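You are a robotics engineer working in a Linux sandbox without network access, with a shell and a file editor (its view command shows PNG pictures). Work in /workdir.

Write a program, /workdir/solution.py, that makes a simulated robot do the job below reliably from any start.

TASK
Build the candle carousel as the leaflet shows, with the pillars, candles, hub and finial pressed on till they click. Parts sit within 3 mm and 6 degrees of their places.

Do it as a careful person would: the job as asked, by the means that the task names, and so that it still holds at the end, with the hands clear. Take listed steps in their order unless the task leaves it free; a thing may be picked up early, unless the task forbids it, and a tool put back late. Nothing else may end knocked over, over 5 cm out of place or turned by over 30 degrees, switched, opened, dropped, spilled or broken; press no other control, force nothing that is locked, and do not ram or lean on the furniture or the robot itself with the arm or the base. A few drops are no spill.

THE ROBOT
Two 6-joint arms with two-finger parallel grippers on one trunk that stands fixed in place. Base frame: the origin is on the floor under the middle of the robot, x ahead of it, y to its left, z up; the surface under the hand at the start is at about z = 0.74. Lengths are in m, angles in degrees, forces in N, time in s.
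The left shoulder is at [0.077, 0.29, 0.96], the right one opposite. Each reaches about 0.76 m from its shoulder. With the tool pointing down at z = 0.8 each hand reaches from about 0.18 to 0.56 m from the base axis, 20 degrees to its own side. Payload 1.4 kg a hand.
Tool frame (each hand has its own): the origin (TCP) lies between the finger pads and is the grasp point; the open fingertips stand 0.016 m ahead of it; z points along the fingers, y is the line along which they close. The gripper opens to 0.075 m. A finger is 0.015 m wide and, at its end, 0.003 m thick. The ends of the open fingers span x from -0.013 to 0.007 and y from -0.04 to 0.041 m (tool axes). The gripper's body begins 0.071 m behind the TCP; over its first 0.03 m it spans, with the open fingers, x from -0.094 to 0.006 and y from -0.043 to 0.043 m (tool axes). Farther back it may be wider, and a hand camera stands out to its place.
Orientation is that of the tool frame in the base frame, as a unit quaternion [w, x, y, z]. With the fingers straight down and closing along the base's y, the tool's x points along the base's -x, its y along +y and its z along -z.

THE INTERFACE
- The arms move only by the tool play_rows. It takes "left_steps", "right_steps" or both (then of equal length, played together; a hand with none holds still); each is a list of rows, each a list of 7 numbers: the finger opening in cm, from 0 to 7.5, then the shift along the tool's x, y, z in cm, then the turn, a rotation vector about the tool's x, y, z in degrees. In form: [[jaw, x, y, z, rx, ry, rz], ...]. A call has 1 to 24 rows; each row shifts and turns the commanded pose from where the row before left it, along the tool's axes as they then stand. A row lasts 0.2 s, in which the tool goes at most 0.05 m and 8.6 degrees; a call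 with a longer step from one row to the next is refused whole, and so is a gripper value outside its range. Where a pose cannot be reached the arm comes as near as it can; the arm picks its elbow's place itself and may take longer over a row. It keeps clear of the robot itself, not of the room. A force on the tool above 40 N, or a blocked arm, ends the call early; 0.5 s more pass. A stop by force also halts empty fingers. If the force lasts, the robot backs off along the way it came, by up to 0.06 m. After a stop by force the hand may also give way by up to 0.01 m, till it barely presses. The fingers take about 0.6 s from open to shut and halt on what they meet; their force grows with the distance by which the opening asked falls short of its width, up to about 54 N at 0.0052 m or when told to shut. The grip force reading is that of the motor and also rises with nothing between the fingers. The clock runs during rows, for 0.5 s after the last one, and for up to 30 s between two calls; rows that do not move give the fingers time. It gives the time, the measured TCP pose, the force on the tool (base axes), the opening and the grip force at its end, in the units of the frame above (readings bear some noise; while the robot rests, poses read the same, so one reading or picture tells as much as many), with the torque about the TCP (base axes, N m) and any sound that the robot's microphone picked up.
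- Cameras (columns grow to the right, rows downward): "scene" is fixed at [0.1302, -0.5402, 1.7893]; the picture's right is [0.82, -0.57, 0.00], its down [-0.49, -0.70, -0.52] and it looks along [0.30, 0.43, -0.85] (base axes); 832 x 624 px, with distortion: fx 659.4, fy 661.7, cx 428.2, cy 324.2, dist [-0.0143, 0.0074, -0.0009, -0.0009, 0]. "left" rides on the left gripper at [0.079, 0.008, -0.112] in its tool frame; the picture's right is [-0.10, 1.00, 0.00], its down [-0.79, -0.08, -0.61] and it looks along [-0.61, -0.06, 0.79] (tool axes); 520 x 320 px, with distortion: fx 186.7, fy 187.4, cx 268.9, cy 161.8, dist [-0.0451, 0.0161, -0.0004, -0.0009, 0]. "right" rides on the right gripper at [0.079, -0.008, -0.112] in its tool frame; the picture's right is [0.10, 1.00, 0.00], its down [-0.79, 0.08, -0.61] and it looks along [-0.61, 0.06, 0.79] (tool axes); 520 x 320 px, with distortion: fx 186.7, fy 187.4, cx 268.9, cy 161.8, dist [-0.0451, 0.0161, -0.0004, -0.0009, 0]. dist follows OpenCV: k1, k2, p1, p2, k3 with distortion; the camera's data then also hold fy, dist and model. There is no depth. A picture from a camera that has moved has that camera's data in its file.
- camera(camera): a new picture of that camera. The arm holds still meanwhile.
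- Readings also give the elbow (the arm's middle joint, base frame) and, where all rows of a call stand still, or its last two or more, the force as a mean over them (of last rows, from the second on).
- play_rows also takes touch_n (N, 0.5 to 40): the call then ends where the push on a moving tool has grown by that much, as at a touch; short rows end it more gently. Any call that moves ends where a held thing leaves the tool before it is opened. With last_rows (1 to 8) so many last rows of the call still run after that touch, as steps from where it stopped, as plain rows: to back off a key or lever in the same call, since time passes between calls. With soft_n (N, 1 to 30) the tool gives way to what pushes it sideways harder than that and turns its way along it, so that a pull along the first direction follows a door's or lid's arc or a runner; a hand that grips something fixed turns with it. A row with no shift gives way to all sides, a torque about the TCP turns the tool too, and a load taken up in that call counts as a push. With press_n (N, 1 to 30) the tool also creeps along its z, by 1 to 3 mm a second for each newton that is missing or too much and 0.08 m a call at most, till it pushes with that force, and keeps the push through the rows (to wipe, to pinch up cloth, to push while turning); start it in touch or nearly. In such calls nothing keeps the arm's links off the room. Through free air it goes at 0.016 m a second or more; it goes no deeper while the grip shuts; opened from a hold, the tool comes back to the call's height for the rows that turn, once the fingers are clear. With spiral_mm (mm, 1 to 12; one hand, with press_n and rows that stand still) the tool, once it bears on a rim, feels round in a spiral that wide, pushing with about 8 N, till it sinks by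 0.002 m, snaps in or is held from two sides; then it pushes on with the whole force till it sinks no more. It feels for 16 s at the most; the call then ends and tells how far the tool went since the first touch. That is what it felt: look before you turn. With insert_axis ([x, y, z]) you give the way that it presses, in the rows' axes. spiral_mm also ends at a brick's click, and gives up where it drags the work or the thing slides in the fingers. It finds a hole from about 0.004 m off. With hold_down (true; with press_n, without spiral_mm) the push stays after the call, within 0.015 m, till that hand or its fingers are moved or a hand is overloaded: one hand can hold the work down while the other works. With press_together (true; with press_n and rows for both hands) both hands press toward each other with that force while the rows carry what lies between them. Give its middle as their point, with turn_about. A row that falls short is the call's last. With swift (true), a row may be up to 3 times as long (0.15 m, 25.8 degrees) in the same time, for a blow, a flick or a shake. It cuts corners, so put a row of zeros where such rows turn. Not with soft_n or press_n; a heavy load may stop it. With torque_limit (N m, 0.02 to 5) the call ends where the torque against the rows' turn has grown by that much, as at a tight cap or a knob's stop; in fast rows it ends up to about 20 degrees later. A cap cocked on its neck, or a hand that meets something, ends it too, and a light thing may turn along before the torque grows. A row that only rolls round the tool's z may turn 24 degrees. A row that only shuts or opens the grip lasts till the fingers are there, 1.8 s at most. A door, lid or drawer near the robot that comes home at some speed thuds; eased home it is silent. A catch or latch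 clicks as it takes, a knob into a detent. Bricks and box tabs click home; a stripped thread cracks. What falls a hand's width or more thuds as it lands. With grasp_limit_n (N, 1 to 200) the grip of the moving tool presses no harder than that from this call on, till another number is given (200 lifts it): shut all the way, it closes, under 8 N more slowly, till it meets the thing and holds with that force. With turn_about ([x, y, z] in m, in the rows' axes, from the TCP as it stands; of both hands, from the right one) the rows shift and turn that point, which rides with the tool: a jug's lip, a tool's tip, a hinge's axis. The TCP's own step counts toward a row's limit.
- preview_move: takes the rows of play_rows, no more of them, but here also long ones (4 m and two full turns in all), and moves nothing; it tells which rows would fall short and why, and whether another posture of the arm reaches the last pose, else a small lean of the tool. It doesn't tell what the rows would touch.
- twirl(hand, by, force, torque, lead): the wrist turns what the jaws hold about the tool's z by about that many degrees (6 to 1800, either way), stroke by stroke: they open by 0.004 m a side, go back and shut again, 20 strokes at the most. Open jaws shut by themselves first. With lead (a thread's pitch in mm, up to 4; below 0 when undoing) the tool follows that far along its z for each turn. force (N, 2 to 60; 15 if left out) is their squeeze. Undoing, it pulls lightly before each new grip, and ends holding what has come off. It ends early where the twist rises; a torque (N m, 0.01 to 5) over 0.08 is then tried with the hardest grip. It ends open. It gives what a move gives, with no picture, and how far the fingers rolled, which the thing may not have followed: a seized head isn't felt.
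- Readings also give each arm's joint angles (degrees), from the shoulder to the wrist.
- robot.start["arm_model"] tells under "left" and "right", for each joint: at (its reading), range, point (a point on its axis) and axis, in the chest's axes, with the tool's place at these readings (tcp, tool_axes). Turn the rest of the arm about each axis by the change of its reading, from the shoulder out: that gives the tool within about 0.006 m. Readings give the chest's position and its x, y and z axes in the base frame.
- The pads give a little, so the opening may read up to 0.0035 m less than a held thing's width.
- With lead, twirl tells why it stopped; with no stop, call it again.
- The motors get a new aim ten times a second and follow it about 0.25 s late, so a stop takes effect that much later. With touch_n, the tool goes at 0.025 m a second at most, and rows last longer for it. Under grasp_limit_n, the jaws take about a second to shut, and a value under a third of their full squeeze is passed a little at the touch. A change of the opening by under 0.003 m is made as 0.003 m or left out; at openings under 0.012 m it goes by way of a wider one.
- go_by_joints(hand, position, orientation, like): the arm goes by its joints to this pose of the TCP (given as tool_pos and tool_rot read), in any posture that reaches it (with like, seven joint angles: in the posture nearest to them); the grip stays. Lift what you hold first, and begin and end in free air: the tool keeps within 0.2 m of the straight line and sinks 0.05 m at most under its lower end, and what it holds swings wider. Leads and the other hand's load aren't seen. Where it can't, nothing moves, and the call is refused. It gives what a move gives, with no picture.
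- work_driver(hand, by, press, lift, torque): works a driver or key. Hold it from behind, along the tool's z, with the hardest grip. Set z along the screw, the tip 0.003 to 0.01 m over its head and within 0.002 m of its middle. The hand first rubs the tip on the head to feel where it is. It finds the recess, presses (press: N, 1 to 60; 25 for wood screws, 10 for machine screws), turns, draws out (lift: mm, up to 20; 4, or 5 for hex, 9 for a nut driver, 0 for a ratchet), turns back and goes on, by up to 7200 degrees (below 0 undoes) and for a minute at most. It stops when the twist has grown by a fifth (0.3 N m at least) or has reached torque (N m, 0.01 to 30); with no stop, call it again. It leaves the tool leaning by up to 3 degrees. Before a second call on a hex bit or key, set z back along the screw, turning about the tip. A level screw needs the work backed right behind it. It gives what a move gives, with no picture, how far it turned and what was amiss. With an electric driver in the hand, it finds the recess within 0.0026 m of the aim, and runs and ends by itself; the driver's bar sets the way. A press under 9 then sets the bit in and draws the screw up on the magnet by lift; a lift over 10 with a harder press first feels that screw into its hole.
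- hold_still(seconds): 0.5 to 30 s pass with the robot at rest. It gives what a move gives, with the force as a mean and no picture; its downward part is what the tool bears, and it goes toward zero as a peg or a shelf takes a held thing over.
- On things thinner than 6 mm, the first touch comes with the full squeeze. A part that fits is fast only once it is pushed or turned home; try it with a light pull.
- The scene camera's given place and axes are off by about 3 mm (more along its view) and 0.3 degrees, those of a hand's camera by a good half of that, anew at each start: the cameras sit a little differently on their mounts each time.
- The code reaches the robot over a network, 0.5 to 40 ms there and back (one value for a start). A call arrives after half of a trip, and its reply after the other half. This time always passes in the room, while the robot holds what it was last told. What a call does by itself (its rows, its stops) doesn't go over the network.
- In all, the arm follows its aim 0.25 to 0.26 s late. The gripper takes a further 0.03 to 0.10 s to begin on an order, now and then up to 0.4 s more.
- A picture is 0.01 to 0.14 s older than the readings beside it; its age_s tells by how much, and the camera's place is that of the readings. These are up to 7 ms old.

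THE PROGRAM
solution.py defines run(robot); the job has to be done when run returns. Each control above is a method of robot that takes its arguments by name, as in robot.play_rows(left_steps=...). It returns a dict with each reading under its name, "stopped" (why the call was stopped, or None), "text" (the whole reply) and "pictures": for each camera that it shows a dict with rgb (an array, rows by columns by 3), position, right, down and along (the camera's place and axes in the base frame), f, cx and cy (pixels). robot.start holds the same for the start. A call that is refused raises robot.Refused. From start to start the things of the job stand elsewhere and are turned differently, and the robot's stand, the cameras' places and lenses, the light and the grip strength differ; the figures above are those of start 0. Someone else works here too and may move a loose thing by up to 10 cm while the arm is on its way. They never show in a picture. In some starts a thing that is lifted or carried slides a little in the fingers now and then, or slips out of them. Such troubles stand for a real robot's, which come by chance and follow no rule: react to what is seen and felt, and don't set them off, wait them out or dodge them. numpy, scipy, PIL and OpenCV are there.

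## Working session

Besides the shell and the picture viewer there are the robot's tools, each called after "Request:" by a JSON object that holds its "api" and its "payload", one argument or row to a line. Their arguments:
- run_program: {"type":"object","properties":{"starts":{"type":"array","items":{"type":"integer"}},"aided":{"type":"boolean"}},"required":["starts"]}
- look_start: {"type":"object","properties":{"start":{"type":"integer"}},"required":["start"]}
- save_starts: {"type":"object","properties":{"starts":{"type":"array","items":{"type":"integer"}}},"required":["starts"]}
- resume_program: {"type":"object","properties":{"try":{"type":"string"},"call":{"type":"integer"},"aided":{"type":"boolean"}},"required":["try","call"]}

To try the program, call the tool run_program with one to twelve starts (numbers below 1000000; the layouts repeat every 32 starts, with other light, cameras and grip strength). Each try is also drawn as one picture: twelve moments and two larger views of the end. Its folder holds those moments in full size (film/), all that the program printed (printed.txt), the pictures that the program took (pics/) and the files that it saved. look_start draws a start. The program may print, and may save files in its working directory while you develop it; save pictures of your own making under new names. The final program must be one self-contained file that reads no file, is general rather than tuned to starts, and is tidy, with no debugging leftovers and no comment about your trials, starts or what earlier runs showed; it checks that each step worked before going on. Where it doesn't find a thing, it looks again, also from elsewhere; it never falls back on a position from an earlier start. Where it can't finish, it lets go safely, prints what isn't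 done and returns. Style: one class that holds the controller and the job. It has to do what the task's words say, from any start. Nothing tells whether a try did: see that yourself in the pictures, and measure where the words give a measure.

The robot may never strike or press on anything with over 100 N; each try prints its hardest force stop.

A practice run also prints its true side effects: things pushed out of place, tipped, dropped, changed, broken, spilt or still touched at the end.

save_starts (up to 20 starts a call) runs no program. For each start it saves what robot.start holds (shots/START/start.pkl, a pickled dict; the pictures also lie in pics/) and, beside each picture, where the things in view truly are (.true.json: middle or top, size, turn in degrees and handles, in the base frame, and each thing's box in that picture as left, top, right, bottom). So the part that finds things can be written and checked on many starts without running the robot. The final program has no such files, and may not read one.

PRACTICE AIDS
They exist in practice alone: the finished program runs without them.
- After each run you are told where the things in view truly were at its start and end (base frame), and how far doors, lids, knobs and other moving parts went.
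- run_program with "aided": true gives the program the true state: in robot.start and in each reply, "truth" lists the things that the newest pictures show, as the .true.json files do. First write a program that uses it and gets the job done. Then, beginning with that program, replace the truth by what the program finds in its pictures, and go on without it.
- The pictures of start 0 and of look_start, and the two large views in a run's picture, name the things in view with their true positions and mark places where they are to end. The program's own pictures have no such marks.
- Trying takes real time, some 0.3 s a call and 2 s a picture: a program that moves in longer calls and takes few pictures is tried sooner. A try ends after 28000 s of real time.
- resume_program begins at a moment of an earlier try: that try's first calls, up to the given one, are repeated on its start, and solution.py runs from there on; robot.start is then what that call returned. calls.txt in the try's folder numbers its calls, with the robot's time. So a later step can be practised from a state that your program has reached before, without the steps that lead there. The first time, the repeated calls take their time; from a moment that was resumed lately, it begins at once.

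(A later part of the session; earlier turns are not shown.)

```bash
cd /workdir && cat src/e_body.py src/e2_grips.py src/b2_parts.py
```

```text
from d2_detect import *
# ---------------------------------------------------------------- the robot's body and its clearance

# Sections of a finger in mm: z, the range of x, and how far its faces lie outside the jaw's gap.
FINGER = np.array([(16, -6.3, 3.8, 0, 3.3), (-5, -22.4, 3, 0, 7.3), (-53.5, -76, 7.8, 4.9, 21), (-72, -90, 8, 5, 23)])
TRUNK = make_shape([cone for y in (-300, 300) for cone in lathe([(866, 55), (990, 55)], DARK, (60, y))],
                   [box(-100, 166, -430, 430, 700, 866, DARK)], 100)
FAR = 0.04      # a clearance that counts as free


def finger_shape(sign):
    rings = [[(x0, sign * inner, z), (x1, sign * inner, z), (x1, sign * outer, z), (x0, sign * outer, z)]
             for z, x0, x1, inner, outer in FINGER]
    return make_shape([], [(np.array(b + a), DARK) for a, b in zip(rings, rings[1:])], 2)


def finger_balls():
    """Balls (x, y, z, radius) that fill the finger on the +y side of a shut gripper."""
    balls = []
    for z in (14.3, 10, 5, -1, -8, -17, -28, -42, -60):
        x0, x1, inner, outer = (np.interp(-z, -FINGER[:, 0], column) for column in FINGER.T[1:])
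        radius = (outer - inner) / 2
        count = round((x1 - x0) / (2 * radius + 3)) + 1
        balls += [(x, inner + radius, z, radius) for x in np.linspace(x0 + radius, x1 - radius, count)]
    return np.array(balls) * MM


FINGER_SHAPES = [finger_shape(1), finger_shape(-1)]
PALM_SHAPE = make_shape([], [box(-94, 6, -43, 43, -100, -64, DARK)], 4)
FINGER_BALLS = finger_balls()
HAND_BALLS = np.array([(x, y, -83, 20) for x in (-82, -57, -32, -8) for y in (-32, 0, 32)]
                      + [(-44, 0, z, 36) for z in (-115, -145, -175)]
                      + [(x, 0, -122, 14) for x in (0, 20, 40, 60)] + [(85, 0, -120, 27)]) * MM


def hand_balls(opening):
    finger = FINGER_BALLS + [0, opening / 2, 0, 0]
    return np.vstack([finger, finger * [1, -1, 1, 1], HAND_BALLS])


def load_balls(load):
    """Balls on the edges of a held thing, in tool axes."""
    points = outline_points(load.shape, X)[0]
    points = points[np.unique((points / (7 * MM)).round(), axis=0, return_index=True)[1]]
    return np.c_[apply(load.local, points), np.full(len(points), 2 * MM)]


def body_balls(arm, q, balls):
    """Centres (posture by ball) and radii of the balls that ride on the tool and of those on the links."""
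    points, axes, T = linkage(arm, q)
    shoulder, elbow, knuckle, centre = (points[:, k] for k in (1, 2, 3, 4))
    links = [(elbow + share * (shoulder - elbow), 55) for share in (0, 0.3)]
    links += [(knuckle + share * (elbow - knuckle), 50) for share in (0, 0.25, 0.5, 0.75)]
    motor = -0.055 * SIDE[arm.name] * axes[:, 4]
    links += [(centre + motor, 42), ((centre + knuckle) / 2 + motor, 42)]
    riding = balls[:, :3] @ T[:, :3, :3].transpose(0, 2, 1) + T[:, None, :3, 3]
    return (np.concatenate([riding, np.stack([p for p, _ in links], 1)], 1),
            np.r_[balls[:, 3], [r * MM for _, r in links]])


def distance(shape, points):
    """How far points in its own frame lie outside a shape (an underestimate near sharp corners)."""
    best = np.full(len(points), np.inf)
    radial = {}
    for x, y, z0, z1, r0, r1, material in shape.cones:
        if material != HOLE:
            if (x, y) not in radial:
                radial[x, y] = np.hypot(points[:, 0] - x, points[:, 1] - y)
            level = np.clip(points[:, 2], z0, z1)
            out, over = radial[x, y] - r0 - (r1 - r0) * (level - z0) / (z1 - z0), np.abs(points[:, 2] - level)
            best = np.minimum(best, np.where(over > 0, np.hypot(np.maximum(out, 0), over), np.maximum(out, level - z1)))
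    for planes in shape.planes[shape.hull_material != HOLE]:
        best = np.minimum(best, (points @ planes[:, :3].T + planes[:, 3]).max(1))
    return best


def clearance(centres, radii, solids):
    """For each posture, the least gap (up to FAR) between its balls and the table or the (shape, pose) pairs."""
    gaps = np.minimum(centres[..., 2] - TABLE_Z - radii, FAR)
    flat, radii = centres.reshape(-1, 3), np.broadcast_to(radii, gaps.shape).ravel()
    gaps, xs = gaps.ravel(), np.ascontiguousarray(flat.T)
    for shape, T in solids:
        outline = apply(T, shape.edge_points)
        low, high = outline.min(0) - FAR, outline.max(0) + FAR
        near = np.flatnonzero((xs[2] - radii < high[2]) & (np.abs(2 * xs[1] - low[1] - high[1])
                                                          < high[1] - low[1] + 2 * radii))
        near = near[np.abs(2 * xs[0, near] - low[0] - high[0]) < high[0] - low[0] + 2 * radii[near]]
        if len(near):
            gaps[near] = np.minimum(gaps[near], distance(shape, apply(inv(T), flat[near])) - radii[near])
    return gaps.reshape(centres.shape[:2]).min(1)


PARKED = np.array([-55, -5, 75, 65, 90, 0]) * DEG
BULK = np.array([(0, 0, -10, 50), (-45, 0, -65, 75), (-44, 0, -150, 45), (85, 0, -120, 35)]) * MM


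def stride_for(room):
    return np.clip(0.008 + 0.9 * room, 0.01, 0.042)


def posture_path(arm, corners):
    """Postures along straight lines in joint space, and a length in which the tool's turn counts too."""
    q = np.vstack([corners[0]] + [np.linspace(a, b, math.ceil(np.abs((b - a) * LEVERS).sum() / 0.025) + 2)[1:]
                                  for a, b in zip(corners, corners[1:])])
    T = linkage(arm, q)[2]
    turns = np.linalg.norm(np.diff(T[:, :3, :3], axis=0), axis=(1, 2)) / math.sqrt(2)
    steps = np.maximum(np.linalg.norm(np.diff(T[:, :3, 3], axis=0), axis=1), 0.3 * turns)
    return q, np.r_[0, np.cumsum(np.maximum(steps, 0.2 * np.abs(np.diff(q, axis=0)).max(1)) + 1e-6)]


LEVERS = np.array([0.5, 0.4, 0.35, 0.2, 0.15, 0.1])


def via_postures(arm, start, goal):
    """Batches of ever more roundabout choices of postures to pass between two poses."""
    def within_reach(*tools):
        q, slack = joints_for(arm, np.array(tools))
        return [list(q)] if slack.min() > 3 * DEG else []

    def lifted(T, height, back):
        return raised(T, height) @ pose(-back * Z)

    plans = [[]]
    for top in (0, 0.87, 0.95, 1.02):
        for back in (0, 0.06):
            plans += within_reach(*(lifted(T, max(0.03, top - T[2, 3] - back), back) for T in (start, goal)))
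    yield plans
    rng, ends = np.random.default_rng(0), joints_for(arm, np.array([start, goal]))[0]
    for _ in range(5):
        plans = []
        for _ in range(40):
            out, back = (within_reach(lifted(T, *rng.uniform(0, (0.16, 0.1)))) for T in (start, goal))
            middle = ends[0] + rng.random(6) * (ends[1] - ends[0]) + rng.normal(0, 12 * DEG, 6)
            middle[1:3] += rng.random() * (PARKED[1:3] - middle[1:3])
            middle = np.clip(middle, JOINT_RANGE[:, 0] + 8 * DEG, JOINT_RANGE[:, 1] - 8 * DEG)
            plans.append(sum(out, []) + [middle] + sum(back, []))
        yield plans
from e_body import *
# ---------------------------------------------------------------- ways to hold the parts

PITCHES = np.arange(-130, 131, 10) * DEG
JAW_PLAY = 14 * MM
HOVER = 40 * MM


@dataclass
class Grip:
    """The tool's pose in the part's frame, the point between the pads, the part's width there, and a penalty."""
    hold: np.ndarray
    point: np.ndarray
    width: float
    cost: float


def grips_at(point, width, depth, cost=0.0, heading=0.0, roll=0.0):
    """Grips at all pitches on a point (mm) that lies `depth` ahead of the TCP."""
    point = np.array(point) * MM
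    holds = pose(point, about(X, roll) @ hand_axes(heading, PITCHES)) @ pose((2 * MM, 0, -depth * MM))
    return [Grip(hold, point, width * MM, cost) for hold in holds]


def vane_grips():
    grips = []
    for heading in (0, math.pi):
        for x, depth, cost in ((8, 9, 0), (8, 12, 0.3), (22, 9, 0.3), (22, 12, 0.6)):
            grips += grips_at((x, 0, 5.4), 9.8, depth, cost, heading)
        for roll in (-60, -30, 30, 60):
            grips += grips_at((14, 0, 5.4), 10, 13, 3, heading, roll * DEG)
    return grips


def yoke_grips():
    grips = [grip for heading in ALL_ROUND[:8] for grip in grips_at((0, 0, 19), 27.4, 9, 0, heading)]
    return grips + [grip for turn in (-90, 90) for grip in grips_at((0, 45, 7), 29.6, 11, 0.8, turn * DEG)]


GRIPS = {
    "turntable": grips_at((0, 0, 100), 14.2, 3) + grips_at((0, 0, 123), 16.2, 3, 0.1) + grips_at((0, 0, 165), 7.4, 3, 0.6),
    "tree": grips_at((0, 0, 24), 24, 7) + grips_at((0, 0, 37), 22, 7, 0.3),
    "pillar": grips_at((0, 0, 85), 15.8, 3) + grips_at((0, 0, 110), 16.5, 3, 0.3),
    "candle": grips_at((0, 0, 45), 13.8, 3) + grips_at((0, 0, 57), 13.8, 6, 0.3),
    "yoke": yoke_grips(),
    "hub": grips_at((0, 0, 20), 56, 7),
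    "vane": vane_grips(),
    "finial": grips_at((0, 0, 22), 19, 9) + grips_at((0, 0, 22), 19, 5, 0.1),
}


def backed(tools, distance=HOVER):
    return tools @ pose(-distance * Z)


@dataclass(eq=False)
class Place:
    """A pose for a part on a host (or on the table), reached `depth` below the part's first touch."""
    host: Frame
    at: np.ndarray
    depth: float = 0
    clicks: bool = False

    @property
    def T(self):
        return self.at if self.host is None else self.host.T @ self.at


TIPS = {"vane": -12 * MM * Z}
SEARCH = [polar(1.1 * MM * math.sqrt(k), 2.4 * k) for k in (0, 0, *range(2, 18))]
IN_HAND = np.array([1 * MM, 0.4 * MM, 1 * MM, 1 * DEG, 2.5 * DEG, 1 * DEG])
FIRM = spread(0.2, 0.15, 0.1, 0.3)
PLAY = {"base": spread(0.7, 0, 0, 0.4), "turntable": spread(0.2, 1.5, 0.1, 3), "tree": spread(0.3, 1.5, 0.1, 1),
        "yoke": spread(0.5, 0.3, 0.3, 0.4), "vane": spread(0.3, 1.5, 0.2, 2), "candle": spread(0.2, 0.5, 0.1, 1),
        "finial": spread(0.2, 1, 0.1, 1)}
from b_shapes import *
# ---------------------------------------------------------------- the kit, in mm

TABLE_Z = 0.74
THIRDS = np.arange(3) * 120 * DEG
SIXTHS = np.arange(6) * 60 * DEG
PILLAR_SPOTS = [tuple(polar(73.2, a + 90 * DEG)[:2]) for a in THIRDS]
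CUP_SPOTS = [tuple(polar(98.2, a + 30 * DEG)[:2]) for a in THIRDS]
TREE_SPOTS = [tuple(polar(34, a + 90 * DEG)[:2]) for a in THIRDS]
RACK_COLUMNS = (-52, 0, 52)
TRAY_HOLES = [(x, y) for x in (-75, 75) for y in (-75, 0, 75)]
BLADE = [(40.6, 7.4), (61.3, 17.4), (103, 22.3), (108.6, 16.9)]


def kit_shapes():
    base = lathe([(0, 115.1), (15.7, 115.1)], BROWN) + lathe([(15.7, 8.6), (24.4, 8.6)], BRASS) + round_hole(24.4, 3.7)
    yoke = lathe([(9.7, 13.7), (24.1, 13.7)], BROWN) + round_hole(24.1, 4.7)
    turntable = lathe([(0, 3.5, STEEL), (23.8, 3.5), (23.8, 52.1), (32.5, 52.1), (32.5, 6.9), (118.5, 6.9), (122.4, 8.6),
                       (128.6, 3.7, STEEL), (197, 3.7)], PALE)
    for pillar, cup, tree in zip(PILLAR_SPOTS, CUP_SPOTS, TREE_SPOTS):
        base += round_hole(15.7, 4.9, pillar) + round_hole(29.5, 6.7, cup)
        base += lathe([(15.7, 14.4), (18.4, 14.4), (18.4, 9.7), (29.5, 9.7)], BRASS, cup)
        yoke += lathe([(0, 14), (9.7, 14)], BROWN, pillar) + round_hole(9.7, 5.7, pillar)
        turntable += round_hole(32.5, 3.9, tree)
    rails = [box(x - 14, x + 14, -105.5, 105.5, 6, 24.3, TAN) for x in (-75, 75)]
    blade = prism(BLADE + [(x, -y) for x, y in BLADE[::-1]], -0.8, 0.8, PALE, pose((0, 0, 5.5), rot(X * 30 * DEG)))
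    return {
        "base": make_shape(base, spacing=3),
        "rack": make_shape([cone for x, r in ((-55, 4.5), (0, 7.6), (55, 4.5)) for y in RACK_COLUMNS
                            for cone in round_hole(19.3, r, (x, y))], [box(-78, 78, -75, 75, 0, 19.3, TAN)], 3),
        "block": make_shape(round_hole(28.3, 4.5), [box(-40, 40, -40, 40, 0, 28.3, TAN)], 3),
        "tray": make_shape([], [box(-95.5, 95.5, -105.5, 105.5, 0, 6, TAN)] + rails
                           + [square_hole(24.3, 3.6, pose((*at, 0))) for at in TRAY_HOLES], 3),
        "turntable": make_shape(turntable, spacing=2),
        "tree": make_shape(lathe([(0, 3.5, BROWN), (8.6, 3.5), (8.6, 12.9), (19.7, 12.9), (26.5, 8.5), (26.5, 10.8),
                                  (35.5, 10.8), (42.6, 4.6), (42.6, 7.8), (63.5, 0.3)], GREEN)),
        "pillar": make_shape(lathe([(0, 4.4), (8.5, 4.4), (8.5, 8.9), (15, 8.9, RED), (18.8, 8.9), (24, 8.9), (28, 6.5),
                                    (33.5, 8.6), (39, 7), (75, 8.2), (111, 7), (116.5, 8.6), (122, 6.5), (126.3, 8.9),
                                    (131, 8.9, RED), (134.9, 8.9), (140, 8.9), (140, 4.6), (149.5, 4.6)], PALE)),
        "candle": make_shape(lathe([(0, 6.9), (67, 6.9), (71.5, 3.5)], RED)),
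        "yoke": make_shape(yoke, [prism([(17, 0), (14, 73.2), (-14, 73.2), (-17, 0)], 0, 9.7, BROWN, spin(a))
                                  for a in THIRDS], 2),
        "hub": make_shape(lathe([(0, 19.8), (11.8, 19.8), (11.8, 27.8), (29.2, 27.8), (29.2, 2.9, TAN), (40.7, 2.9)], RED),
                          [square_hole(29.2, 4.1, spin(a) @ pose((18.9, 0, 0))) for a in SIXTHS]),
        "vane": make_shape([], [box(-3.3, 3.3, -3.3, 3.3, -12, 0, PALE), box(-4.5, 42.3, -4.9, 4.9, 0, 10.7, PALE),
                                blade]),
        "leaflet": make_shape([], [box(0, 2, -210, 210, 0, 297, PAPER, pose(R=about(Y, 30 * DEG))),
                                   box(0, 188, -210, 210, 0, 1, PAPER)], 6),
        "finial": make_shape(lathe([(0, 7.8), (12, 7.8), (17, 9.3), (23, 9.3), (31, 6.5), (46, 0.4)], BRASS)),
    }


SHAPES = kit_shapes()
```

```bash
cd /workdir && cat src/d2_detect.py; cat build.py mkworld.py exp.py
```

```text
from d_fit import *
# ---------------------------------------------------------------- searching pictures by colour

# A material, then means and spreads of log(red / green), log(green / blue) and log(green).
TINTS = [(TABLE, -0.18, 0.20, 4.95, 0.035, 0.04, 0.25), (TABLE, -0.16, 0.28, 4.5, 0.05, 0.07, 0.3),
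         (PALE, 0.05, 0.29, 5.29, 0.035, 0.04, 0.2), (PALE, 0.11, 0.42, 4.9, 0.05, 0.09, 0.3),
         (TAN, 0.16, 0.42, 5.03, 0.035, 0.05, 0.2), (TAN, 0.21, 0.54, 4.45, 0.04, 0.07, 0.35),
         (BROWN, 0.27, 0.36, 4.58, 0.05, 0.06, 0.25), (BROWN, 0.33, 0.48, 4.05, 0.06, 0.08, 0.35),
         (RED, 0.55, 0.12, 4.6, 0.2, 0.08, 0.35), (RED, 1.0, 0.22, 3.8, 0.22, 0.08, 0.35),
         (BRASS, 0.3, 1.1, 4.35, 0.14, 0.28, 0.45), (GREEN, -0.44, 0.5, 4.15, 0.1, 0.12, 0.4),
         (DARK, 0, 0.12, 3.9, 0.05, 0.09, 0.6), (PAPER, 0.02, 0.14, 5.2, 0.035, 0.055, 0.25)]
ALL_ROUND = np.arange(24) * 15 * DEG
SYMMETRY = {"vane": ALL_ROUND[:1], "yoke": THIRDS, "base": THIRDS, "turntable": THIRDS, "hub": SIXTHS,
            "tray": ALL_ROUND[::12], "block": ALL_ROUND[::6], "rack": ALL_ROUND[::12], "leaflet": ALL_ROUND[:1]}


def share_table():
    """For each colour, in steps of four, how much it tells for each material."""
    red, green, blue = np.log(np.mgrid[2:256:4, 2:256:4, 2:256:4].astype(np.float32) + 8)
    features = np.stack([red - green, green - blue, green], -1)
    table = np.zeros((64, 64, 64, len(COLOURS)), np.float32)
    for material, *numbers in TINTS:
        table[..., material] += np.exp(-0.5 * (((features - numbers[:3]) / numbers[3:]) ** 2).sum(-1)) / np.prod(numbers[3:])
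    return ((table / (table.sum(-1, keepdims=True) + 1)) ** 0.5).reshape(-1, len(COLOURS))


def resting(kind, roll, pitch):
    R = about(Y, pitch * DEG) @ about(X, roll * DEG)
    return pose(Z * (TABLE_Z - (SHAPES[kind].edge_points @ R[2]).min()), R)


SHARES = share_table()
# Roll and pitch in which things rest: as they are laid out, and as they may also land after a fall.
RESTS = dict.fromkeys(SHAPES, [(0, 0)]) | {
    "turntable": [(0, 25), (0, 0)], "tree": [(0, 0), (0, 97.5), (0, 60)], "pillar": [(0, 90)], "candle": [(0, 90)],
    "finial": [(0, 85)], "vane": [(-30, 8), (0, 0), (-25, -6), (-25, 18)]}
FALLS = {"turntable": [(0, 106)], "candle": [(0, 0)], "finial": [(0, 0)], "hub": [(0, 56), (0, 90), (0, 155)],
         "vane": [(164, 0), (-76, -5), (134, 0)], "yoke": [(160, 0), (180, 20)]}
SOCKETS = {kind: [("rack", pose(np.array([x, y, z]) * MM)) for x in rows for y in RACK_COLUMNS]
           for kind, rows, z in (("pillar", (-55, 55), 10), ("tree", (-55, 55), 10.7), ("candle", (0,), 6))}
SOCKETS["turntable"] = [("block", pose(Z * 4.5 * MM))]
SOCKETS["vane"] = [("tray", pose(np.array([*at, 24.3]) * MM) @ spin(a)) for at in TRAY_HOLES for a in ALL_ROUND[::6]]


def sunflower(count):
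    """Points spread evenly over a disc of radius 1."""
    steps = np.arange(count) + 0.5
    return np.sqrt(steps / count)[:, None] * np.c_[np.cos(2.4 * steps), np.sin(2.4 * steps)]


DIRECTIONS = np.c_[unit(sunflower(90)) * np.sqrt(1 - np.linspace(-0.99, 0.99, 90) ** 2)[:, None], np.linspace(-0.99, 0.99, 90)]


@functools.cache
def surface(kind):
    """Patches of a thing's outside: middles, materials, and the areas they show toward each of DIRECTIONS."""
    shape, hits = SHAPES[kind], []
    solids = [(shape, pose())] + [(SHAPES["candle"], at) for name, at in SOCKETS["candle"] if name == kind]
    for k, toward in enumerate(DIRECTIONS):
        eye = shape.centre + 5 * toward
        rays = unit(shape.radius * sunflower(1200) @ swing(Z, toward)[:, :2].T - 5 * toward)
        depth, owner, material, _ = cast(solids, eye, rays)
        hits.append(np.c_[eye + np.minimum(depth, 9)[:, None] * rays, material, np.full(len(rays), k)][owner >= 0])
    hits, area = np.vstack(hits), math.pi * shape.radius ** 2 / 1200
    cells = np.c_[hits[:, :3] / math.sqrt(len(hits) * area / len(DIRECTIONS) / 40), hits[:, 3]].round()
    _, first, cell = np.unique(cells @ [1, 1e2, 1e4, 1e6], return_index=True, return_inverse=True)
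    areas = np.zeros((len(DIRECTIONS), len(first)), np.float32)
    np.add.at(areas, (hits[:, 4].astype(int), cell), area)
    middles = np.stack([np.bincount(cell, column) for column in hits.T[:3]], 1) / np.bincount(cell)[:, None]
    return np.float32(middles), hits[first, 3].astype(int), areas


def colour_codes(view):
    """Each pixel's row in SHARES."""
    if "codes" not in view.cache:
        view.cache["codes"] = (np.clip(view.image, 0, 255).astype(np.int32) >> 2) @ [4096, 64, 1]
    return view.cache["codes"]


@dataclass
class Canvas:
    """What the known things should look like in a picture, at half its resolution; DARK where it cannot be told."""
    view: View
    rays: np.ndarray
    depth: np.ndarray
    material: np.ndarray


def make_canvas(view, things, table):
    pixels = np.mgrid[0.5:view.image.shape[1]:2, 0.5:view.image.shape[0]:2].T
    eye, rays = view.T[:3, 3], pixel_rays(view, pixels).reshape(*pixels.shape[:2], 3)
    depth = (TABLE_Z - eye[2]) / np.minimum(rays[..., 2], -1e-3)
    spots = eye[:2] + depth[..., None] * rays[..., :2]
    canvas = Canvas(view, rays, depth, np.where(((spots > table[0]) & (spots < table[1])).all(-1), TABLE, DARK))
    paint(canvas, things)
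    return canvas


def paint(canvas, things):
    depth, _, material, _ = cast([(thing.shape, thing.T) for thing in things], canvas.view.T[:3, 3],
                                 canvas.rays.reshape(-1, 3))
    nearer = depth < canvas.depth.ravel()
    canvas.depth.ravel()[nearer] = depth[nearer]
    canvas.material.ravel()[nearer] = np.where(material > GREEN, DARK, material)[nearer]


def gains_at(canvas, u, v, material):
    """How much better these pixels fit a material than they fit what is known, and which of them can tell."""
    codes, known = colour_codes(canvas.view)[v, u], canvas.material[v >> 1, u >> 1]
    telling = known != DARK
    return (SHARES[codes, material] - SHARES[codes, known]) * telling, telling


def colour_fit(canvas, kind, poses):
    """For each pose of a thing, in pixels: what it would gain, its area in sight, and its whole area."""
    points, materials, areas = surface(kind)
    view, local = canvas.view, (inv(canvas.view.T) @ poses).astype(np.float32)
    x, y, z = spots = np.moveaxis(local[:, :3, :3] @ points.T + local[:, :3, 3:], 1, 0)
    toward = -unit((spots.mean(2).T[:, None] @ local[:, :3, :3])[:, 0])
    blend, depth = np.exp(40 * (toward @ np.float32(DIRECTIONS.T) - 1)), np.sqrt(x * x + y * y + z * z)
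    area = blend / blend.sum(1, keepdims=True) @ areas * depth * float(view.K[0, 0]) ** 2 / np.maximum(z, 0.03) ** 3
    pixels = to_pixels(view, np.moveaxis(spots, 0, -1))
    inside = in_picture(view, pixels, 0)
    u, v = ((pixels[..., k] * inside + 0.5).astype(int) for k in (0, 1))
    gains, telling = gains_at(canvas, u, v, materials)
    seen = area * (inside & telling & (depth < canvas.depth[v >> 1, u >> 1] + 25 * MM))
    return (seen * gains).sum(1), seen.sum(1), area.sum(1)


def alike(kind, A, B):
    """Whether two poses of a thing are about the same, but for its symmetry."""
    probes = SHAPES[kind].edge_points[::len(SHAPES[kind].edge_points) // 8].T
    apart = (A @ spin(SYMMETRY.get(kind, ALL_ROUND)) - B)[:, :3] @ np.vstack([probes, np.ones(probes.shape[1])])
    return np.linalg.norm(apart, axis=1).max(1).min() < 6 * MM + 0.1 * SHAPES[kind].radius


def main_material(kind):
    _, materials, areas = surface(kind)
    return np.bincount(materials, areas.sum(0)).argmax()


def blobs(canvas, kind):
    """Patches of pixels, largest first, that have a thing's colour and are not accounted for."""
    rows, columns = np.ogrid[:canvas.view.image.shape[0], :canvas.view.image.shape[1]]
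    gains = cv2.blur(gains_at(canvas, columns, rows, main_material(kind))[0], (3, 3))
    core = cv2.erode(gains, np.ones((2, 2))) > 0.5
    labels = cv2.connectedComponents(cv2.dilate(np.uint8(core), np.ones((3, 3))))[1] * core
    sizes = np.bincount(labels.ravel())[1:]
    for label in np.argsort(-sizes)[:10]:
        v, u = np.nonzero(labels == label + 1)
        area = sizes[label] * (np.median(canvas.depth[v >> 1, u >> 1]) / canvas.view.K[0, 0]) ** 2
        if area > 0.12 * surface(kind)[2].sum(1).mean():
            yield np.c_[u, v]


def guesses(canvas, kind, rests, blob, rng):
    """Poses in which a thing that lies about would account for a patch of pixels."""
    (points, materials, _), eye, count = surface(kind), canvas.view.T[:3, 3], 700
    seeds, points = rng.choice(blob, count), points[materials == main_material(kind)]
    rays = pixel_rays(canvas.view, seeds)
    under = np.minimum(eye[2] + canvas.depth[seeds[:, 1] >> 1, seeds[:, 0] >> 1] * rays[:, 2] - TABLE_Z, 24 * MM)
    ways = rng.integers(len(rests), size=count)
    yaws = rng.uniform(-1, 1, count) * (0.3 if kind == "leaflet" else math.pi)
    poses = spin(yaws) @ np.array([resting(kind, *angles) for angles in rests])[ways]
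    poses[:, 2, 3] += under * (kind in PERCHING)
    marks = np.einsum("nij,nj->ni", poses[:, :3, :3], rng.choice(points, count)) + poses[:, :3, 3]
    poses[:, :3, 3] += eye + rays * (marks[:, 2:] - eye[2]) / rays[:, 2:] - marks
    order = np.argsort(-colour_fit(canvas, kind, poses)[0])
    niches = np.unique((10 * ways + yaws // (math.pi / 4))[order], return_index=True)[1]
    poses = poses[order[np.union1d(np.sort(niches)[:20], range(6))]]
    size, centre = points.std(0).max() * 2, pose(points.mean(0))
    for scale in (0.3, 0.2, 0.14, 0.09, 0.06, 0.04, 0.025):
        steps = rng.normal(size=(len(poses), 12, 6)) * [size, size, 0, 0, 0, 1.5] * scale * (np.arange(12) > 0)[:, None]
        trials = nudged((poses @ centre)[:, None], steps) @ inv(centre)
        gains = colour_fit(canvas, kind, trials.reshape(-1, 4, 4))[0].reshape(len(poses), -1)
        poses = trials[np.arange(len(poses)), gains.argmax(1)][np.argsort(-gains.max(1))[:max(10, len(poses) - 3)]]
    return list(poses)


FLAT = ("leaflet", "base", "tray", "rack", "block", "yoke", "hub")
PERCHING = ("vane", "tree", "pillar", "candle", "finial", "hub")
TURNS = {"base": np.arange(8, 120, 8), "tray": [90], "rack": [90], "turntable": np.arange(15, 120, 15), "hub": [20, 40]}


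def nearest_turn(kind, T, near):
    """Pose T, or the one that is as good by the thing's symmetry and closest to `near`."""
    turn = yaw_of(inv(T) @ near)
    return T @ spin(turn - wrap(turn, 2 * math.pi / len(SYMMETRY[kind])) if kind in SYMMETRY else turn)
"""concatenate src/*.py into job.py"""
import glob,re
order='a_geometry a2_kinematics b_shapes b2_parts c_camera d_fit d2_detect e_body e2_grips f_control g_find h_plan i_job'.split()
import os
out=[]
for n in order:
    p=f'/workdir/src/{n}.py'
    if not os.path.exists(p): continue
    s=re.sub(r'^from \w+ import \*\n','',open(p).read()).strip('\n')
    out.append(('\n' if s.startswith(' ') else '\n\n')*bool(out)+s+'\n')
open('/workdir/job.py','w').write(''.join(out))
"""worlds for the offline planner test: detection on the start pictures, completed from the truth"""
from t_rep import *
import json,glob
for n in map(int,sys.argv[1:]):
    st=pickle.load(open(f'/workdir/shots/{n}/start.pkl','rb')); os.makedirs('/tmp/rep',exist_ok=True); os.chdir('/tmp/rep')
    r=Stub(st); r.next=st; s=Dev(r); s.review(s.picture())
    for a in s.arms: s.review(s.look(a))
    if os.path.exists(f'/workdir/data/s{n}.pkl'): s=replay(n)[0]
    elif os.path.exists(f'/workdir/data/{n}.pkl'):
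        for name,rd,p,_ in pickle.load(open(f'/workdir/data/{n}.pkl','rb'))['shots'][:1]: s.read(rd); r.next=dict(pictures={name:p}); s.review(s.look())
    miss=[x.kind for x in s.kit if x not in s.things]; W=[(x.kind,x.T) for x in s.things]
    for f in glob.glob(f'/workdir/shots/{n}/pics/*.true.json'):
        for t in json.load(open(f))['things']:
            k=kind_of(t['name'])
            if k in CEN and sum(w[0]==k for w in W)<KIT[k] and all(np.linalg.norm(apply(T,np.array(CEN[k])*MM)-t['centre'])>.035 for kk,T in W if kk==k):
                R=about(Z,t['yaw']*DEG)@(resting('vane',-30,8)[:3,:3] if k=='vane' and t['tilt']>20 else about(Y,t['tilt']*DEG))
                W.append((k,pose(t['centre']-R@CEN[k]*MM,R)))
    print(n,'missed',miss,'still',[k for k in KIT if sum(w[0]==k for w in W)<KIT[k]],flush=True)
    pickle.dump((W,s.table),open(f'/workdir/data/w{n}.pkl','wb'))
"""experiment helpers for start 0 with a known world"""
from dev import *
class Exp(Dev):
    def world0(s):
        W=pickle.load(open('/workdir/world0.pkl','rb')); s.W={}
        for k,(kind,T) in W.items():
            t=Frame(T,None,kind,SHAPES[kind]); flat=kind in('base','rack','tray','block','yoke','hub')
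            s.assume(t,T,None,spread(1,0,0,1) if flat else spread(1,1,.5)); s.things.append(t); s.W[k]=t
        s.things.append(Frame(pose((.9,0.08,.74)),None,'leaflet',SHAPES['leaflet']))
        s.track(s.things[-1],spread(0,0))
        s.L,s.R=s.arms
    def calibrate(s,arm):
        sg=-SIDE[arm.name]
        for p,hd,pt in (((.40,.15,1.0),-25,20),((.42,.3,.98),30,20),((.45,.10,.99),-70,30),((.4,.0,1.0),-35,50)):
            s.travel(arm,pose((p[0],sg*p[1],p[2]),hand_axes(sg*hd*DEG,pt*DEG))); s.look(arm)
        s.p('err',arm.hand.error[:10]/DEG,arm.hand.error[10:13]/MM,arm.hand.error[16:19]/MM,'mount',mm(arm.camera.error))
    def costs(s,arm,part,poses,grips,rise=HOVER,own=False):
        sp=spin(SYMMETRY.get(part.kind,ALL_ROUND)); A=(poses[:,None]@sp).reshape(-1,4,4)[:,None]@np.array([g.hold for g in grips])
        c=np.zeros(A.shape[:2]); w=np.array([g.width for g in grips])
        for width in set(w): c[:,w==width]=s.rate(arm,A[:,w==width],width,s.solids(arm,[part]),rise,own=[(part.shape,part.T)]*own)
        return c.min(0),A[c.argmin(0),np.arange(len(grips))],c.argmin(0)//len(sp)
    def best(s,arm,part,goals,grips,rise=HOVER):
        a,A,_=s.costs(arm,part,part.T[None],grips,own=True); b,B,which=s.costs(arm,part,goals,grips,rise)
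        c=a+b+[g.cost for g in grips]; k=c.argmin(); g=grips[k]
        s.p('best',np.isfinite(a).sum(),np.isfinite(b).sum(),np.isfinite(c).sum(),'cost %.1f %.1f %.1f'%(a[k],b[k],g.cost),'point',g.point/MM,'toolz',g.hold[:3,2].round(2),'goal',which[k]); assert np.isfinite(c[k])
        return g,inv(part.T)@A[k],B[k],which[k]
    def observe(s,arm,point,dist=.2):
        """put the other arm's camera to look at point from the side"""
        o=s.arms[1-s.arms.index(arm)]; rng=np.random.default_rng(0); n=3000
        az=rng.uniform(-np.pi,np.pi,n); T=pose(np.zeros(3),hand_axes(az,rng.uniform(0,1.2,n)))
        cam=T@o.camera.local; d=rng.uniform(.17,.3,n); aimdir=cam[:,:3,:3]@unit(np.array([0,-.3,1]))
        T[:,:3,3]=point-d[:,None]*aimdir-cam[:,:3,3]
        q,sl=joints_for(o,T); ok=sl>8*DEG; T,q,d,aimdir=T[ok],q[ok],d[ok],aimdir[ok]
        room=s.room(o,q,hand_balls(WIDE),s.solids(o)); mine=unit(point-arm.camera.T[:3,3])
        c=d*5+abs(aimdir@arm.hand.T[:3,0])+abs(aimdir[:,2])+np.where(room>.02,0,99)
        s.p('observe',c.min()); s.travel(o,T[c.argmin()]); return o
    def do(s,arm,name,places,pick=lambda g:True,lift=.04,mouths=(),release=True):
        part=s.W[name]; s.p('=====',name)
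        g,G,tool,k=s.best(arm,part,np.array([p.T for p in places]),[g for g in GRIPS[part.kind] if pick(g)],HOVER+places[0].depth+.05*len(mouths)); place=places[k]
        s.grip(arm,part,G,g); s.p('width',arm.opening/MM); s.lift(arm,lift); s.tool=tool; s.p('in hand',mm(gap(part.anchor,part.local)))
        s.put(arm,place,tool,mouths)
        if release: s.done(arm,place)
        return place
    def fetch(s,arm,name,places,pick=lambda g:True,lift=.04):
        part=s.W[name]; s.p('=====',name)
        g,G,tool,k=s.best(arm,part,np.array([p.T for p in places]),[g for g in GRIPS[part.kind] if pick(g)],HOVER+places[0].depth); place=places[k]
        s.grip(arm,part,G,g); s.p('width',arm.opening/MM); s.lift(arm,lift); s.tool=tool; s.p('in hand',mm(gap(part.anchor,part.local)))
        s.mouth=Place(place.host,raised(place.at,place.depth)); s.place=place
        s.travel(arm,s.carrying(arm,raised(s.mouth.T,.025),tool)); s.loosen(part,IN_HAND); s.look(arm)
    def done(s,arm,place):
        part=arm.load; s.release(arm,place); s.p('FINAL',part.kind,(inv(place.T)@part.T)[:3,3]/MM,'tilt %.1f yaw %.1f'%(tilt_of(inv(place.T)@part.T)/DEG,yaw_of(inv(place.T)@part.T)/DEG))
def P(xy,z): return pose(np.r_[xy,z]*MM)
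```

```bash
cd /workdir && cat src/b_shapes.py src/c_camera.py src/d_fit.py
```

```text
from a2_kinematics import *
# ---------------------------------------------------------------- shapes

TABLE, PALE, TAN, BROWN, RED, BRASS, GREEN, DARK, HOLE, STEEL, PAPER = range(11)

# Each material's colour on upward and on upright faces, in a balanced picture.
COLOURS = np.array([[(112, 135, 108), (112, 135, 108)], [(215, 188, 140), (170, 140, 95)],
                    [(190, 142, 88), (120, 82, 40)], [(135, 88, 58), (75, 47, 28)], [(185, 55, 50), (135, 30, 26)],
                    [(175, 135, 40), (115, 82, 20)], [(45, 95, 48), (28, 62, 28)], [(60, 60, 60), (45, 44, 43)],
                    [(40, 24, 12), (40, 24, 12)], [(150, 145, 135), (105, 95, 82)], [(205, 200, 190)] * 2], float)


@dataclass
class Shape:
    """A solid made of upright cone frusta and convex hulls, with sample points on its edges."""
    cones: np.ndarray           # rows of x, y, z0, z1, r0, r1, material
    planes: np.ndarray          # hull by face by (normal, offset)
    hull_material: np.ndarray
    edge_points: np.ndarray
    edge_tangents: np.ndarray
    flanks: np.ndarray          # rows of cone index, share of its height
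    spacing: float
    centre: np.ndarray
    radius: float


def lathe(profile, material, at=(0, 0)):
    """Frusta of a turned body from (z, radius[, material]) stations in mm."""
    return [(*at, a[0], b[0], a[1], b[1], a[2] if len(a) > 2 else material)
            for a, b in zip(profile, profile[1:]) if b[0] > a[0] + 1e-6]


def round_hole(z, radius, at=(0, 0)):
    return lathe([(z - 0.1, radius), (z + 0.1, radius)], HOLE, at)


def prism(outline, z0, z1, material, T=np.eye(4)):
    """A convex outline (mm) drawn out from z0 to z1, then moved by T."""
    return apply(T, [(*p, z) for z in (z0, z1) for p in outline]), material


def box(x0, x1, y0, y1, z0, z1, material, T=np.eye(4)):
    return prism([(x0, y0), (x1, y0), (x1, y1), (x0, y1)], z0, z1, material, T)


def square_hole(z, half, T):
    return box(-half, half, -half, half, z - 0.1, z + 0.1, HOLE, T)


def samples(length, spacing, least=1):
    count = max(least, round(length / spacing))
    return (np.arange(count) + 0.5) / count


def make_shape(cones=(), hulls=(), spacing=1.5):
    points, tangents, flanks, planes, rims = [], [], [], [], set()
    for index, (x, y, z0, z1, r0, r1, material) in enumerate(cones):
        for z, r in [(z1, r1)] if material == HOLE else [(z0, r0), (z1, r1)]:
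            if r > 1 and (x, y, z, r) not in rims:
                rims.add((x, y, z, r))
                a = 2 * math.pi * samples(2 * math.pi * r, spacing, 20)
                points.append(np.c_[x + r * np.cos(a), y + r * np.sin(a), z + 0 * a])
                tangents.append(np.c_[-np.sin(a), np.cos(a), 0 * a])
        if z1 - z0 > 1:
            flanks += [(index, s) for s in samples(z1 - z0, spacing)]
    for corners, material in hulls:
        faces = ConvexHull(corners).equations
        faces = faces[np.unique(faces.round(4), axis=0, return_index=True)[1]]
        planes.append(np.vstack([faces * [1, 1, 1, MM], np.tile([0, 0, 0, -1], (20 - len(faces), 1))]))
        n = len(corners) // 2
        edges = [(n + i, n + (i + 1) % n) for i in range(n)]
        if material != HOLE:
            edges += [(i, (i + 1) % n) for i in range(n)] + [(i, n + i) for i in range(n)]
        for i, j in edges:
            s = samples(np.linalg.norm(corners[j] - corners[i]), spacing, 4 if material == HOLE else 1)
            points.append(corners[i] + s[:, None] * (corners[j] - corners[i]))
            tangents.append(np.tile(unit(corners[j] - corners[i]), (len(s), 1)))
    points = np.vstack(points) * MM
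    centre = (points.min(0) + points.max(0)) / 2
    planes = np.array(planes).reshape(-1, 20, 4)
    used = np.abs(planes[..., :3]).sum((0, 2)) > 0
    return Shape(np.array(cones, float).reshape(-1, 7) * ([MM] * 6 + [1]), planes[:, used],
                 np.array([m for _, m in hulls], int), points, np.vstack(tangents),
                 np.array(flanks).reshape(-1, 2), spacing * MM, centre,
                 np.linalg.norm(points - centre, axis=1).max() + 3 * MM)


def hit_cones(cones, origin, rays):
    """Distance, normal and material of each ray's first hit on the frusta."""
    x, y, z0, z1, r0, r1, material = cones.T
    slope = (r1 - r0) / (z1 - z0)
    ox, oy, r = origin[0] - x, origin[1] - y, r0 + slope * (origin[2] - z0)
    dx, dy, dz = rays.T[:, :, None]
    dz = np.where(np.abs(dz) < 1e-9, 1e-9, dz)
    a = dx * dx + dy * dy - (slope * dz) ** 2
    b = dx * ox + dy * oy - r * slope * dz
    disc = b * b - a * (ox * ox + oy * oy - r * r)
    side = (-b - np.sqrt(np.maximum(disc, 0))) / np.where(np.abs(a) < 1e-12, 1e-12, a)
    z = origin[2] + side * dz
    side = np.where((disc > 0) & (z >= z0) & (z <= z1) & (side > 0), side, np.inf)
    cap = (np.where(dz < 0, z1, z0) - origin[2]) / dz
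    on_cap = (ox + cap * dx) ** 2 + (oy + cap * dy) ** 2 <= np.where(dz < 0, r1, r0) ** 2
    t = np.minimum(side, np.where(on_cap & (cap > 0), cap, np.inf))
    k, i = t.argmin(1), np.arange(len(rays))
    t = t[i, k]
    outward = unit(np.c_[ox[k], oy[k]] + np.minimum(t, 9)[:, None] * rays[:, :2])
    normal = np.where((side[i, k] == t)[:, None], unit(np.c_[outward, -slope[k]]), -np.sign(dz) * Z)
    return t, normal, material[k].astype(int)


def hit_hulls(planes, material, origin, rays):
    """Distance, normal and material of each ray's first hit on the convex hulls."""
    rate = np.einsum("nk,hfk->nhf", rays, planes[..., :3])
    t = -(planes[..., :3] @ origin + planes[..., 3]) / np.where(np.abs(rate) < 1e-12, 1e-12, rate)
    enters = np.where(rate < 0, t, -np.inf)
    near, far = enters.max(2), np.where(rate >= 0, t, np.inf).min(2)
    near = np.where((near < far) & (near > 0), near, np.inf)
    k, i = near.argmin(1), np.arange(len(rays))
    return near[i, k], planes[k, enters[i, k].argmax(1), :3], material[k]


def cast(solids, origin, rays):
    """First hits of unit rays on (shape, pose) pairs: distance, solid index, material, normal."""
    n = len(rays)
    depth, owner = np.full(n, np.inf), np.full(n, -1)
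    material, normal = np.full(n, TABLE), np.tile(Z, (n, 1))
    for index, (shape, T) in enumerate(solids):
        to_centre = apply(T, shape.centre) - origin
        reach = to_centre @ to_centre - shape.radius ** 2
        near = np.flatnonzero(rays @ to_centre > (math.sqrt(reach) if reach > 0 else -np.inf))
        if not len(near):
            continue
        local = (origin - T[:3, 3]) @ T[:3, :3], rays[near] @ T[:3, :3]
        hits = [hit_cones(shape.cones, *local)] if len(shape.cones) else []
        if len(shape.planes):
            hits.append(hit_hulls(shape.planes, shape.hull_material, *local))
        for t, facing, kind in hits:
            first = t < depth[near]
            rows = near[first]
            depth[rows], owner[rows], material[rows] = t[first], index, kind[first]
            normal[rows] = facing[first] @ T[:3, :3].T
    return depth, owner, material, normal


def outline_points(shape, eye):
    """Edge and silhouette samples, with tangents, of a shape seen from a point in its own frame."""
    if not len(shape.flanks):
        return shape.edge_points, shape.edge_tangents
    x, y, z0, z1, r0, r1, _ = shape.cones[shape.flanks[:, 0].astype(int)].T
    share, slope = shape.flanks[:, 1], (r1 - r0) / (z1 - z0)
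    cosine = (r0 + slope * (eye[2] - z0)) / np.hypot(eye[0] - x, eye[1] - y)
    points, tangents = [shape.edge_points], [shape.edge_tangents]
    for sign in (-1, 1):
        a = np.arctan2(eye[1] - y, eye[0] - x) + sign * np.arccos(np.clip(cosine, -1, 1))
        r, exists = r0 + share * (r1 - r0), np.abs(cosine) < 1
        points.append(np.c_[x + r * np.cos(a), y + r * np.sin(a), z0 + share * (z1 - z0)][exists])
        tangents.append(unit(np.c_[slope * np.cos(a), slope * np.sin(a), 1 + 0 * a])[exists])
    return np.vstack(points), np.vstack(tangents)
from b2_parts import *
# ---------------------------------------------------------------- frames and cameras


@dataclass(eq=False)
class Frame:
    """A pose in a parent frame: an anchor, nudged by an error that has its rows in the joint estimate.

    A frame with a shape is a thing; `seat` is the place in the carousel that the thing fills.
    """
    anchor: np.ndarray
    parent: "Frame" = None
    kind: str = ""
    shape: Shape = None
    rows: np.ndarray = field(default_factory=lambda: np.zeros(0, int))
    error: np.ndarray = field(default_factory=lambda: np.zeros(0))
    basis: np.ndarray = field(default_factory=lambda: np.zeros((6, 0)))
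    seat: object = None
    play: np.ndarray = None

    @property
    def local(self):
        return nudged(self.anchor, self.basis @ self.error) if len(self.error) else self.anchor

    @property
    def T(self):
        return self.local if self.parent is None else self.parent.T @ self.local


def spread(shift, turn, height=None, yaw=None):
    """Standard deviations from mm and degrees; height and yaw may differ from the rest."""
    return np.array([shift * MM, shift * MM, (shift if height is None else height) * MM,
                     turn * DEG, turn * DEG, (turn if yaw is None else yaw) * DEG])


def lineage(frame):
    """The frame and its ancestors, each with its parent's and its own pose in the base frame."""
    above = lineage(frame.parent) if frame.parent is not None else []
    outer = above[0][2] if above else np.eye(4)
    return [(frame, outer, outer @ frame.local)] + above


@dataclass(eq=False)
class View:
    """One picture with its lens and its camera (axes: right, down, along)."""
    image: np.ndarray
    K: np.ndarray
    dist: np.ndarray
    camera: Frame
    cache: dict = field(default_factory=dict)

    @property
    def T(self):
        return self.camera.T


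def camera_pose(picture):
    u, _, v = np.linalg.svd(np.column_stack([picture[axis] for axis in ("right", "down", "along")]))
    return pose(picture["position"], u @ v)


def balanced(rgb):
    """The picture with exposure and colour cast evened out on the table top."""
    image = np.asarray(rgb, np.float32)
    few = image[::4, ::4].reshape(-1, 3) + 1
    greenness = np.log(few[:, 1] ** 2 / (few[:, 0] * few[:, 2]))
    top = few[(greenness > 0.25) & (greenness < 0.7) & (few[:, 1] > 1.03 * few[:, 0]) & (few[:, 1] > 60)]
    return image * (COLOURS[TABLE, 0] / np.median(top, 0)).astype(np.float32) if len(top) > 100 else image


def make_view(picture, camera):
    K = np.array([[picture["f"], 0, picture["cx"]], [0, picture.get("fy", picture["f"]), picture["cy"]], [0, 0, 1]])
    return View(balanced(picture["rgb"]), K, np.array(picture.get("dist", np.zeros(5)), float), camera)


def to_pixels(view, local):
    """Pixels of points given in the camera's axes; points behind it land outside the picture."""
    depth = np.maximum(local[..., 2], 1e-3)
    x, y = np.clip(local[..., 0] / depth, -2.2, 2.2), np.clip(local[..., 1] / depth, -2.2, 2.2)
    x = np.where(depth > 5e-3, x, 2.2)
    (k1, k2, p1, p2, k3), ((fx, _, cx), (_, fy, cy), _) = view.dist.tolist(), view.K.tolist()
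    r = x * x + y * y
    radial = 1 + r * (k1 + r * (k2 + r * k3))
    u = fx * (x * radial + 2 * p1 * x * y + p2 * (r + 2 * x * x)) + cx
    v = fy * (y * radial + p1 * (r + 2 * y * y) + 2 * p2 * x * y) + cy
    return np.stack([u, v], -1)


def project(view, points):
    return to_pixels(view, apply(inv(view.T), points))


def pixel_rays(view, pixels):
    flat = cv2.undistortPoints(np.asarray(pixels, float).reshape(-1, 1, 2), view.K, view.dist).reshape(-1, 2)
    return unit(np.c_[flat, np.ones(len(flat))]) @ view.T[:3, :3].T


def in_picture(view, pixels, border=3):
    height, width = view.image.shape[:2]
    u, v = pixels[..., 0], pixels[..., 1]
    return (u >= border) & (v >= border) & (u <= width - 1 - border) & (v <= height - 1 - border)


def sample(image, pixels):
    """Bilinear samples of an image at an array of pixels."""
    flat = pixels.reshape(-1, 2).astype(np.float32)
    grid = np.resize(flat, (len(flat) // 256 + 1, 256, 2))
    values = cv2.remap(image, grid, None, cv2.INTER_LINEAR, borderMode=cv2.BORDER_REPLICATE)
    return values.reshape(-1, *image.shape[2:])[:len(flat)].reshape(pixels.shape[:-1] + image.shape[2:])


def gradients(view, blur):
    """Colour gradients along the picture's columns and rows."""
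    if blur not in view.cache:
        smooth = cv2.GaussianBlur(view.image, (0, 0), blur)
        view.cache[blur] = [cv2.Scharr(smooth, -1, *order) / 32 for order in ((1, 0), (0, 1))]
    return view.cache[blur]
from c_camera import *
# ---------------------------------------------------------------- fitting outlines to pictures


@dataclass
class Outline:
    """The visible edge samples of one thing in one view, with the colour step expected at each."""
    view: View
    thing: Frame
    points: np.ndarray
    normals: np.ndarray
    filters: np.ndarray
    index: np.ndarray
    offsets: np.ndarray = None
    trust: np.ndarray = None


def shade(material, normal, rays):
    """The colours of surfaces; lacquered tops gleam when seen at a flat angle."""
    upness = np.clip(normal[:, 2:], -0.4, 1)
    colour = COLOURS[material, 1] + upness * (COLOURS[material, 0] - COLOURS[material, 1])
    gleam = np.minimum(3 * (1 - np.abs(rays[:, 2:])) ** 5, 0.9) * (upness > 0.9) * (material == RED)[:, None]
    return colour + gleam * (COLOURS[PAPER, 0] - colour)


def outlines(view, wanted, things, pitch=2.5, reach=2):
    """Outlines of the wanted things, as far as the other things leave them in sight."""
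    things = list(things) + [thing for thing in wanted if thing not in things]
    solids = [(thing.shape, thing.T) for thing in things]
    eye, parts = view.T[:3, 3], []
    for thing in wanted:
        T = solids[things.index(thing)][1]
        points, tangents = outline_points(thing.shape, apply(inv(T), eye))
        spots = apply(T, points)
        pixels = project(view, spots)
        along = project(view, spots + 1e-4 * tangents @ T[:3, :3].T) - pixels
        density = np.linalg.norm(along, axis=1) * thing.shape.spacing / 1e-4 / pitch
        keep = np.flatnonzero((np.diff(np.floor(np.cumsum(np.minimum(density, 1))), prepend=0) > 0)
                              & in_picture(view, pixels))
        parts.append((keep, points[keep], spots[keep], pixels[keep], unit(along[keep]) @ [[0, 1], [-1, 0]],
                      np.full(len(keep), things.index(thing))))
    if not parts or not sum(len(part[0]) for part in parts):
        return []
    index, points, spots, pixels, normals, owner = (np.concatenate(column) for column in zip(*parts))
    seen = cast(solids, eye, unit(spots - eye))[0] > np.linalg.norm(spots - eye, axis=1) - 1.5 * MM
    index, points, pixels, normals, owner = (a[seen] for a in (index, points, pixels, normals, owner))
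    if not len(index):
        return []
    sides, colours, covered = [], [], True
    for sign in (-1, 1):
        rays = pixel_rays(view, pixels + 1.2 * sign * normals)
        sides.append(cast(solids, eye, rays))
        behind = sample(view.image, pixels + sign * (reach + 1.5) * normals)
        covered &= (np.abs(behind - behind[:, 1:2] * (1, 1, 0.9)).max(1) < 0.07 * behind[:, 1] + 3) & (
            (sides[-1][1] != owner) | (sides[-1][2] < DARK))
        colours.append(np.where(np.isin(sides[-1][2], (TABLE, PAPER))[:, None] & (sides[-1][1] != owner)[:, None],
                                behind, shade(*sides[-1][2:], rays)))
    before, after = colours
    step, level = after - before, (after + before) / 2
    size = np.linalg.norm(level, axis=1, keepdims=True)
    along_level = (step * level).sum(1, keepdims=True) * level / size ** 2
    filters = step - 0.8 * along_level
    contrast = (filters * step).sum(1)
    good = contrast > (0.085 * size[:, 0] + 3) ** 2
    good &= ((sides[0][1] == owner) | (sides[1][1] == owner)) & ~covered
    for side in sides:
        good &= (side[1] == owner) | (side[2] != DARK)
    filters = filters / np.maximum(contrast, 1e-9)[:, None]
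    chosen = [(thing, good & (owner == things.index(thing))) for thing in wanted]
    return [Outline(view, thing, points[rows], normals[rows], filters[rows], index[rows])
            for thing, rows in chosen if rows.any()]


def edge_strength(outline, pixels, blur):
    """How much of its expected colour step each sample meets at these pixels (sample by trial)."""
    across, down = (sample(g, pixels) for g in gradients(outline.view, blur))
    slope = across * outline.normals[:, None, :1] + down * outline.normals[:, None, 1:]
    return np.einsum("ntc,nc->nt", slope, outline.filters) * 2.5 * math.hypot(blur, 1.1)


def outline_pixels(outline):
    return project(outline.view, apply(outline.thing.T, outline.points))


def match(outline, reach):
    """Find the best fitting edge within about `reach` pixels of each sample."""
    steps = np.arange(-reach - 1.5, reach + 1.51, 0.5)
    pixels = outline_pixels(outline)[:, None] + steps[:, None] * outline.normals[:, None]
    strength = edge_strength(outline, pixels, 0.6)
    left, mid, right = strength[:, :-2], strength[:, 1:-1], strength[:, 2:]
    merit = np.where((mid >= left) & (mid > right), np.clip(mid, 0, 0.7), 0)
    k, i = (merit * np.exp(-0.5 * (steps[1:-1] / reach) ** 2)).argmax(1), np.arange(len(merit))
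    left, mid, right = left[i, k], mid[i, k], right[i, k]
    outline.offsets = steps[k + 1] + 0.25 * np.clip((right - left) / np.maximum(2 * mid - left - right, 1e-6), -1, 1)
    outline.trust = np.clip((merit[i, k] - 0.15) / 0.4, 0, 1)


def pixel_rates(outline):
    """For each frame that moves this outline in its picture: pixels along the normals per unit of its error."""
    view = outline.view
    chain, eyes = lineage(outline.thing), lineage(view.camera)
    spots, R = apply(chain[0][2], outline.points), eyes[0][2][:3, :3]
    local = apply(inv(eyes[0][2]), spots)
    here = to_pixels(view, local)
    rate = np.stack([((to_pixels(view, local + 1e-5 * axis) - here) * outline.normals).sum(1)
                     for axis in (X, Y, Z)], 1) @ R.T / 1e-5
    rates = {}
    for sign, line in ((1, chain), (-1, eyes)):
        for frame, outer, T in line:
            block = np.c_[rate @ outer[:3, :3], np.cross(spots - T[:3, 3], rate) @ outer[:3, :3]]
            rates[frame] = rates.get(frame, 0) + sign * block @ frame.basis
    return rates


def edge_equations(found, free, reach):
    """The outlines matched to edges: rates by the free frames' errors, offsets in pixels, and trust."""
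    blocks = []
    for outline in found:
        match(outline, reach)
        rates = pixel_rates(outline)
        blocks.append(np.hstack([rates.get(frame, np.zeros((len(outline.points), len(frame.rows))))
                                 for frame in free]))
    return (np.vstack(blocks), *(np.concatenate([getattr(o, name) for o in found]) for name in ("offsets", "trust")))


def agreement(found, thing=None):
    """The share of edge samples that lie on a fitting edge, and how many samples there are."""
    hits = [o.trust * (np.abs(o.offsets) < 1.0) for o in found if thing is None or o.thing is thing]
    hits = np.concatenate(hits) if hits else np.zeros(0)
    return (float(hits.mean()) if len(hits) else 0.0), len(hits)


def best_turn(view, found, degrees):
    """The turn of the camera about its own axes at which the outlines meet most edges."""
    local = [apply(inv(view.T) @ o.thing.T, o.points) for o in found]
    ticks = np.arange(-degrees, degrees + 0.01, 0.6)
    turns = np.array([(a, b, c) for a in ticks for b in ticks if a * a + b * b <= degrees ** 2 + 0.1
                      for c in (-0.4 * degrees, 0, 0.4 * degrees)]) * DEG
    matrices = Rotation.from_rotvec(turns).as_matrix()
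    merit = sum(np.clip(edge_strength(o, to_pixels(view, np.einsum("nj,tjk->ntk", points, matrices)), 1.5),
                        0, 0.7).sum(0) for o, points in zip(found, local))
    return turns[(merit * (1 - 0.15 * (turns ** 2).sum(1) / (degrees * DEG) ** 2)).argmax()]
```

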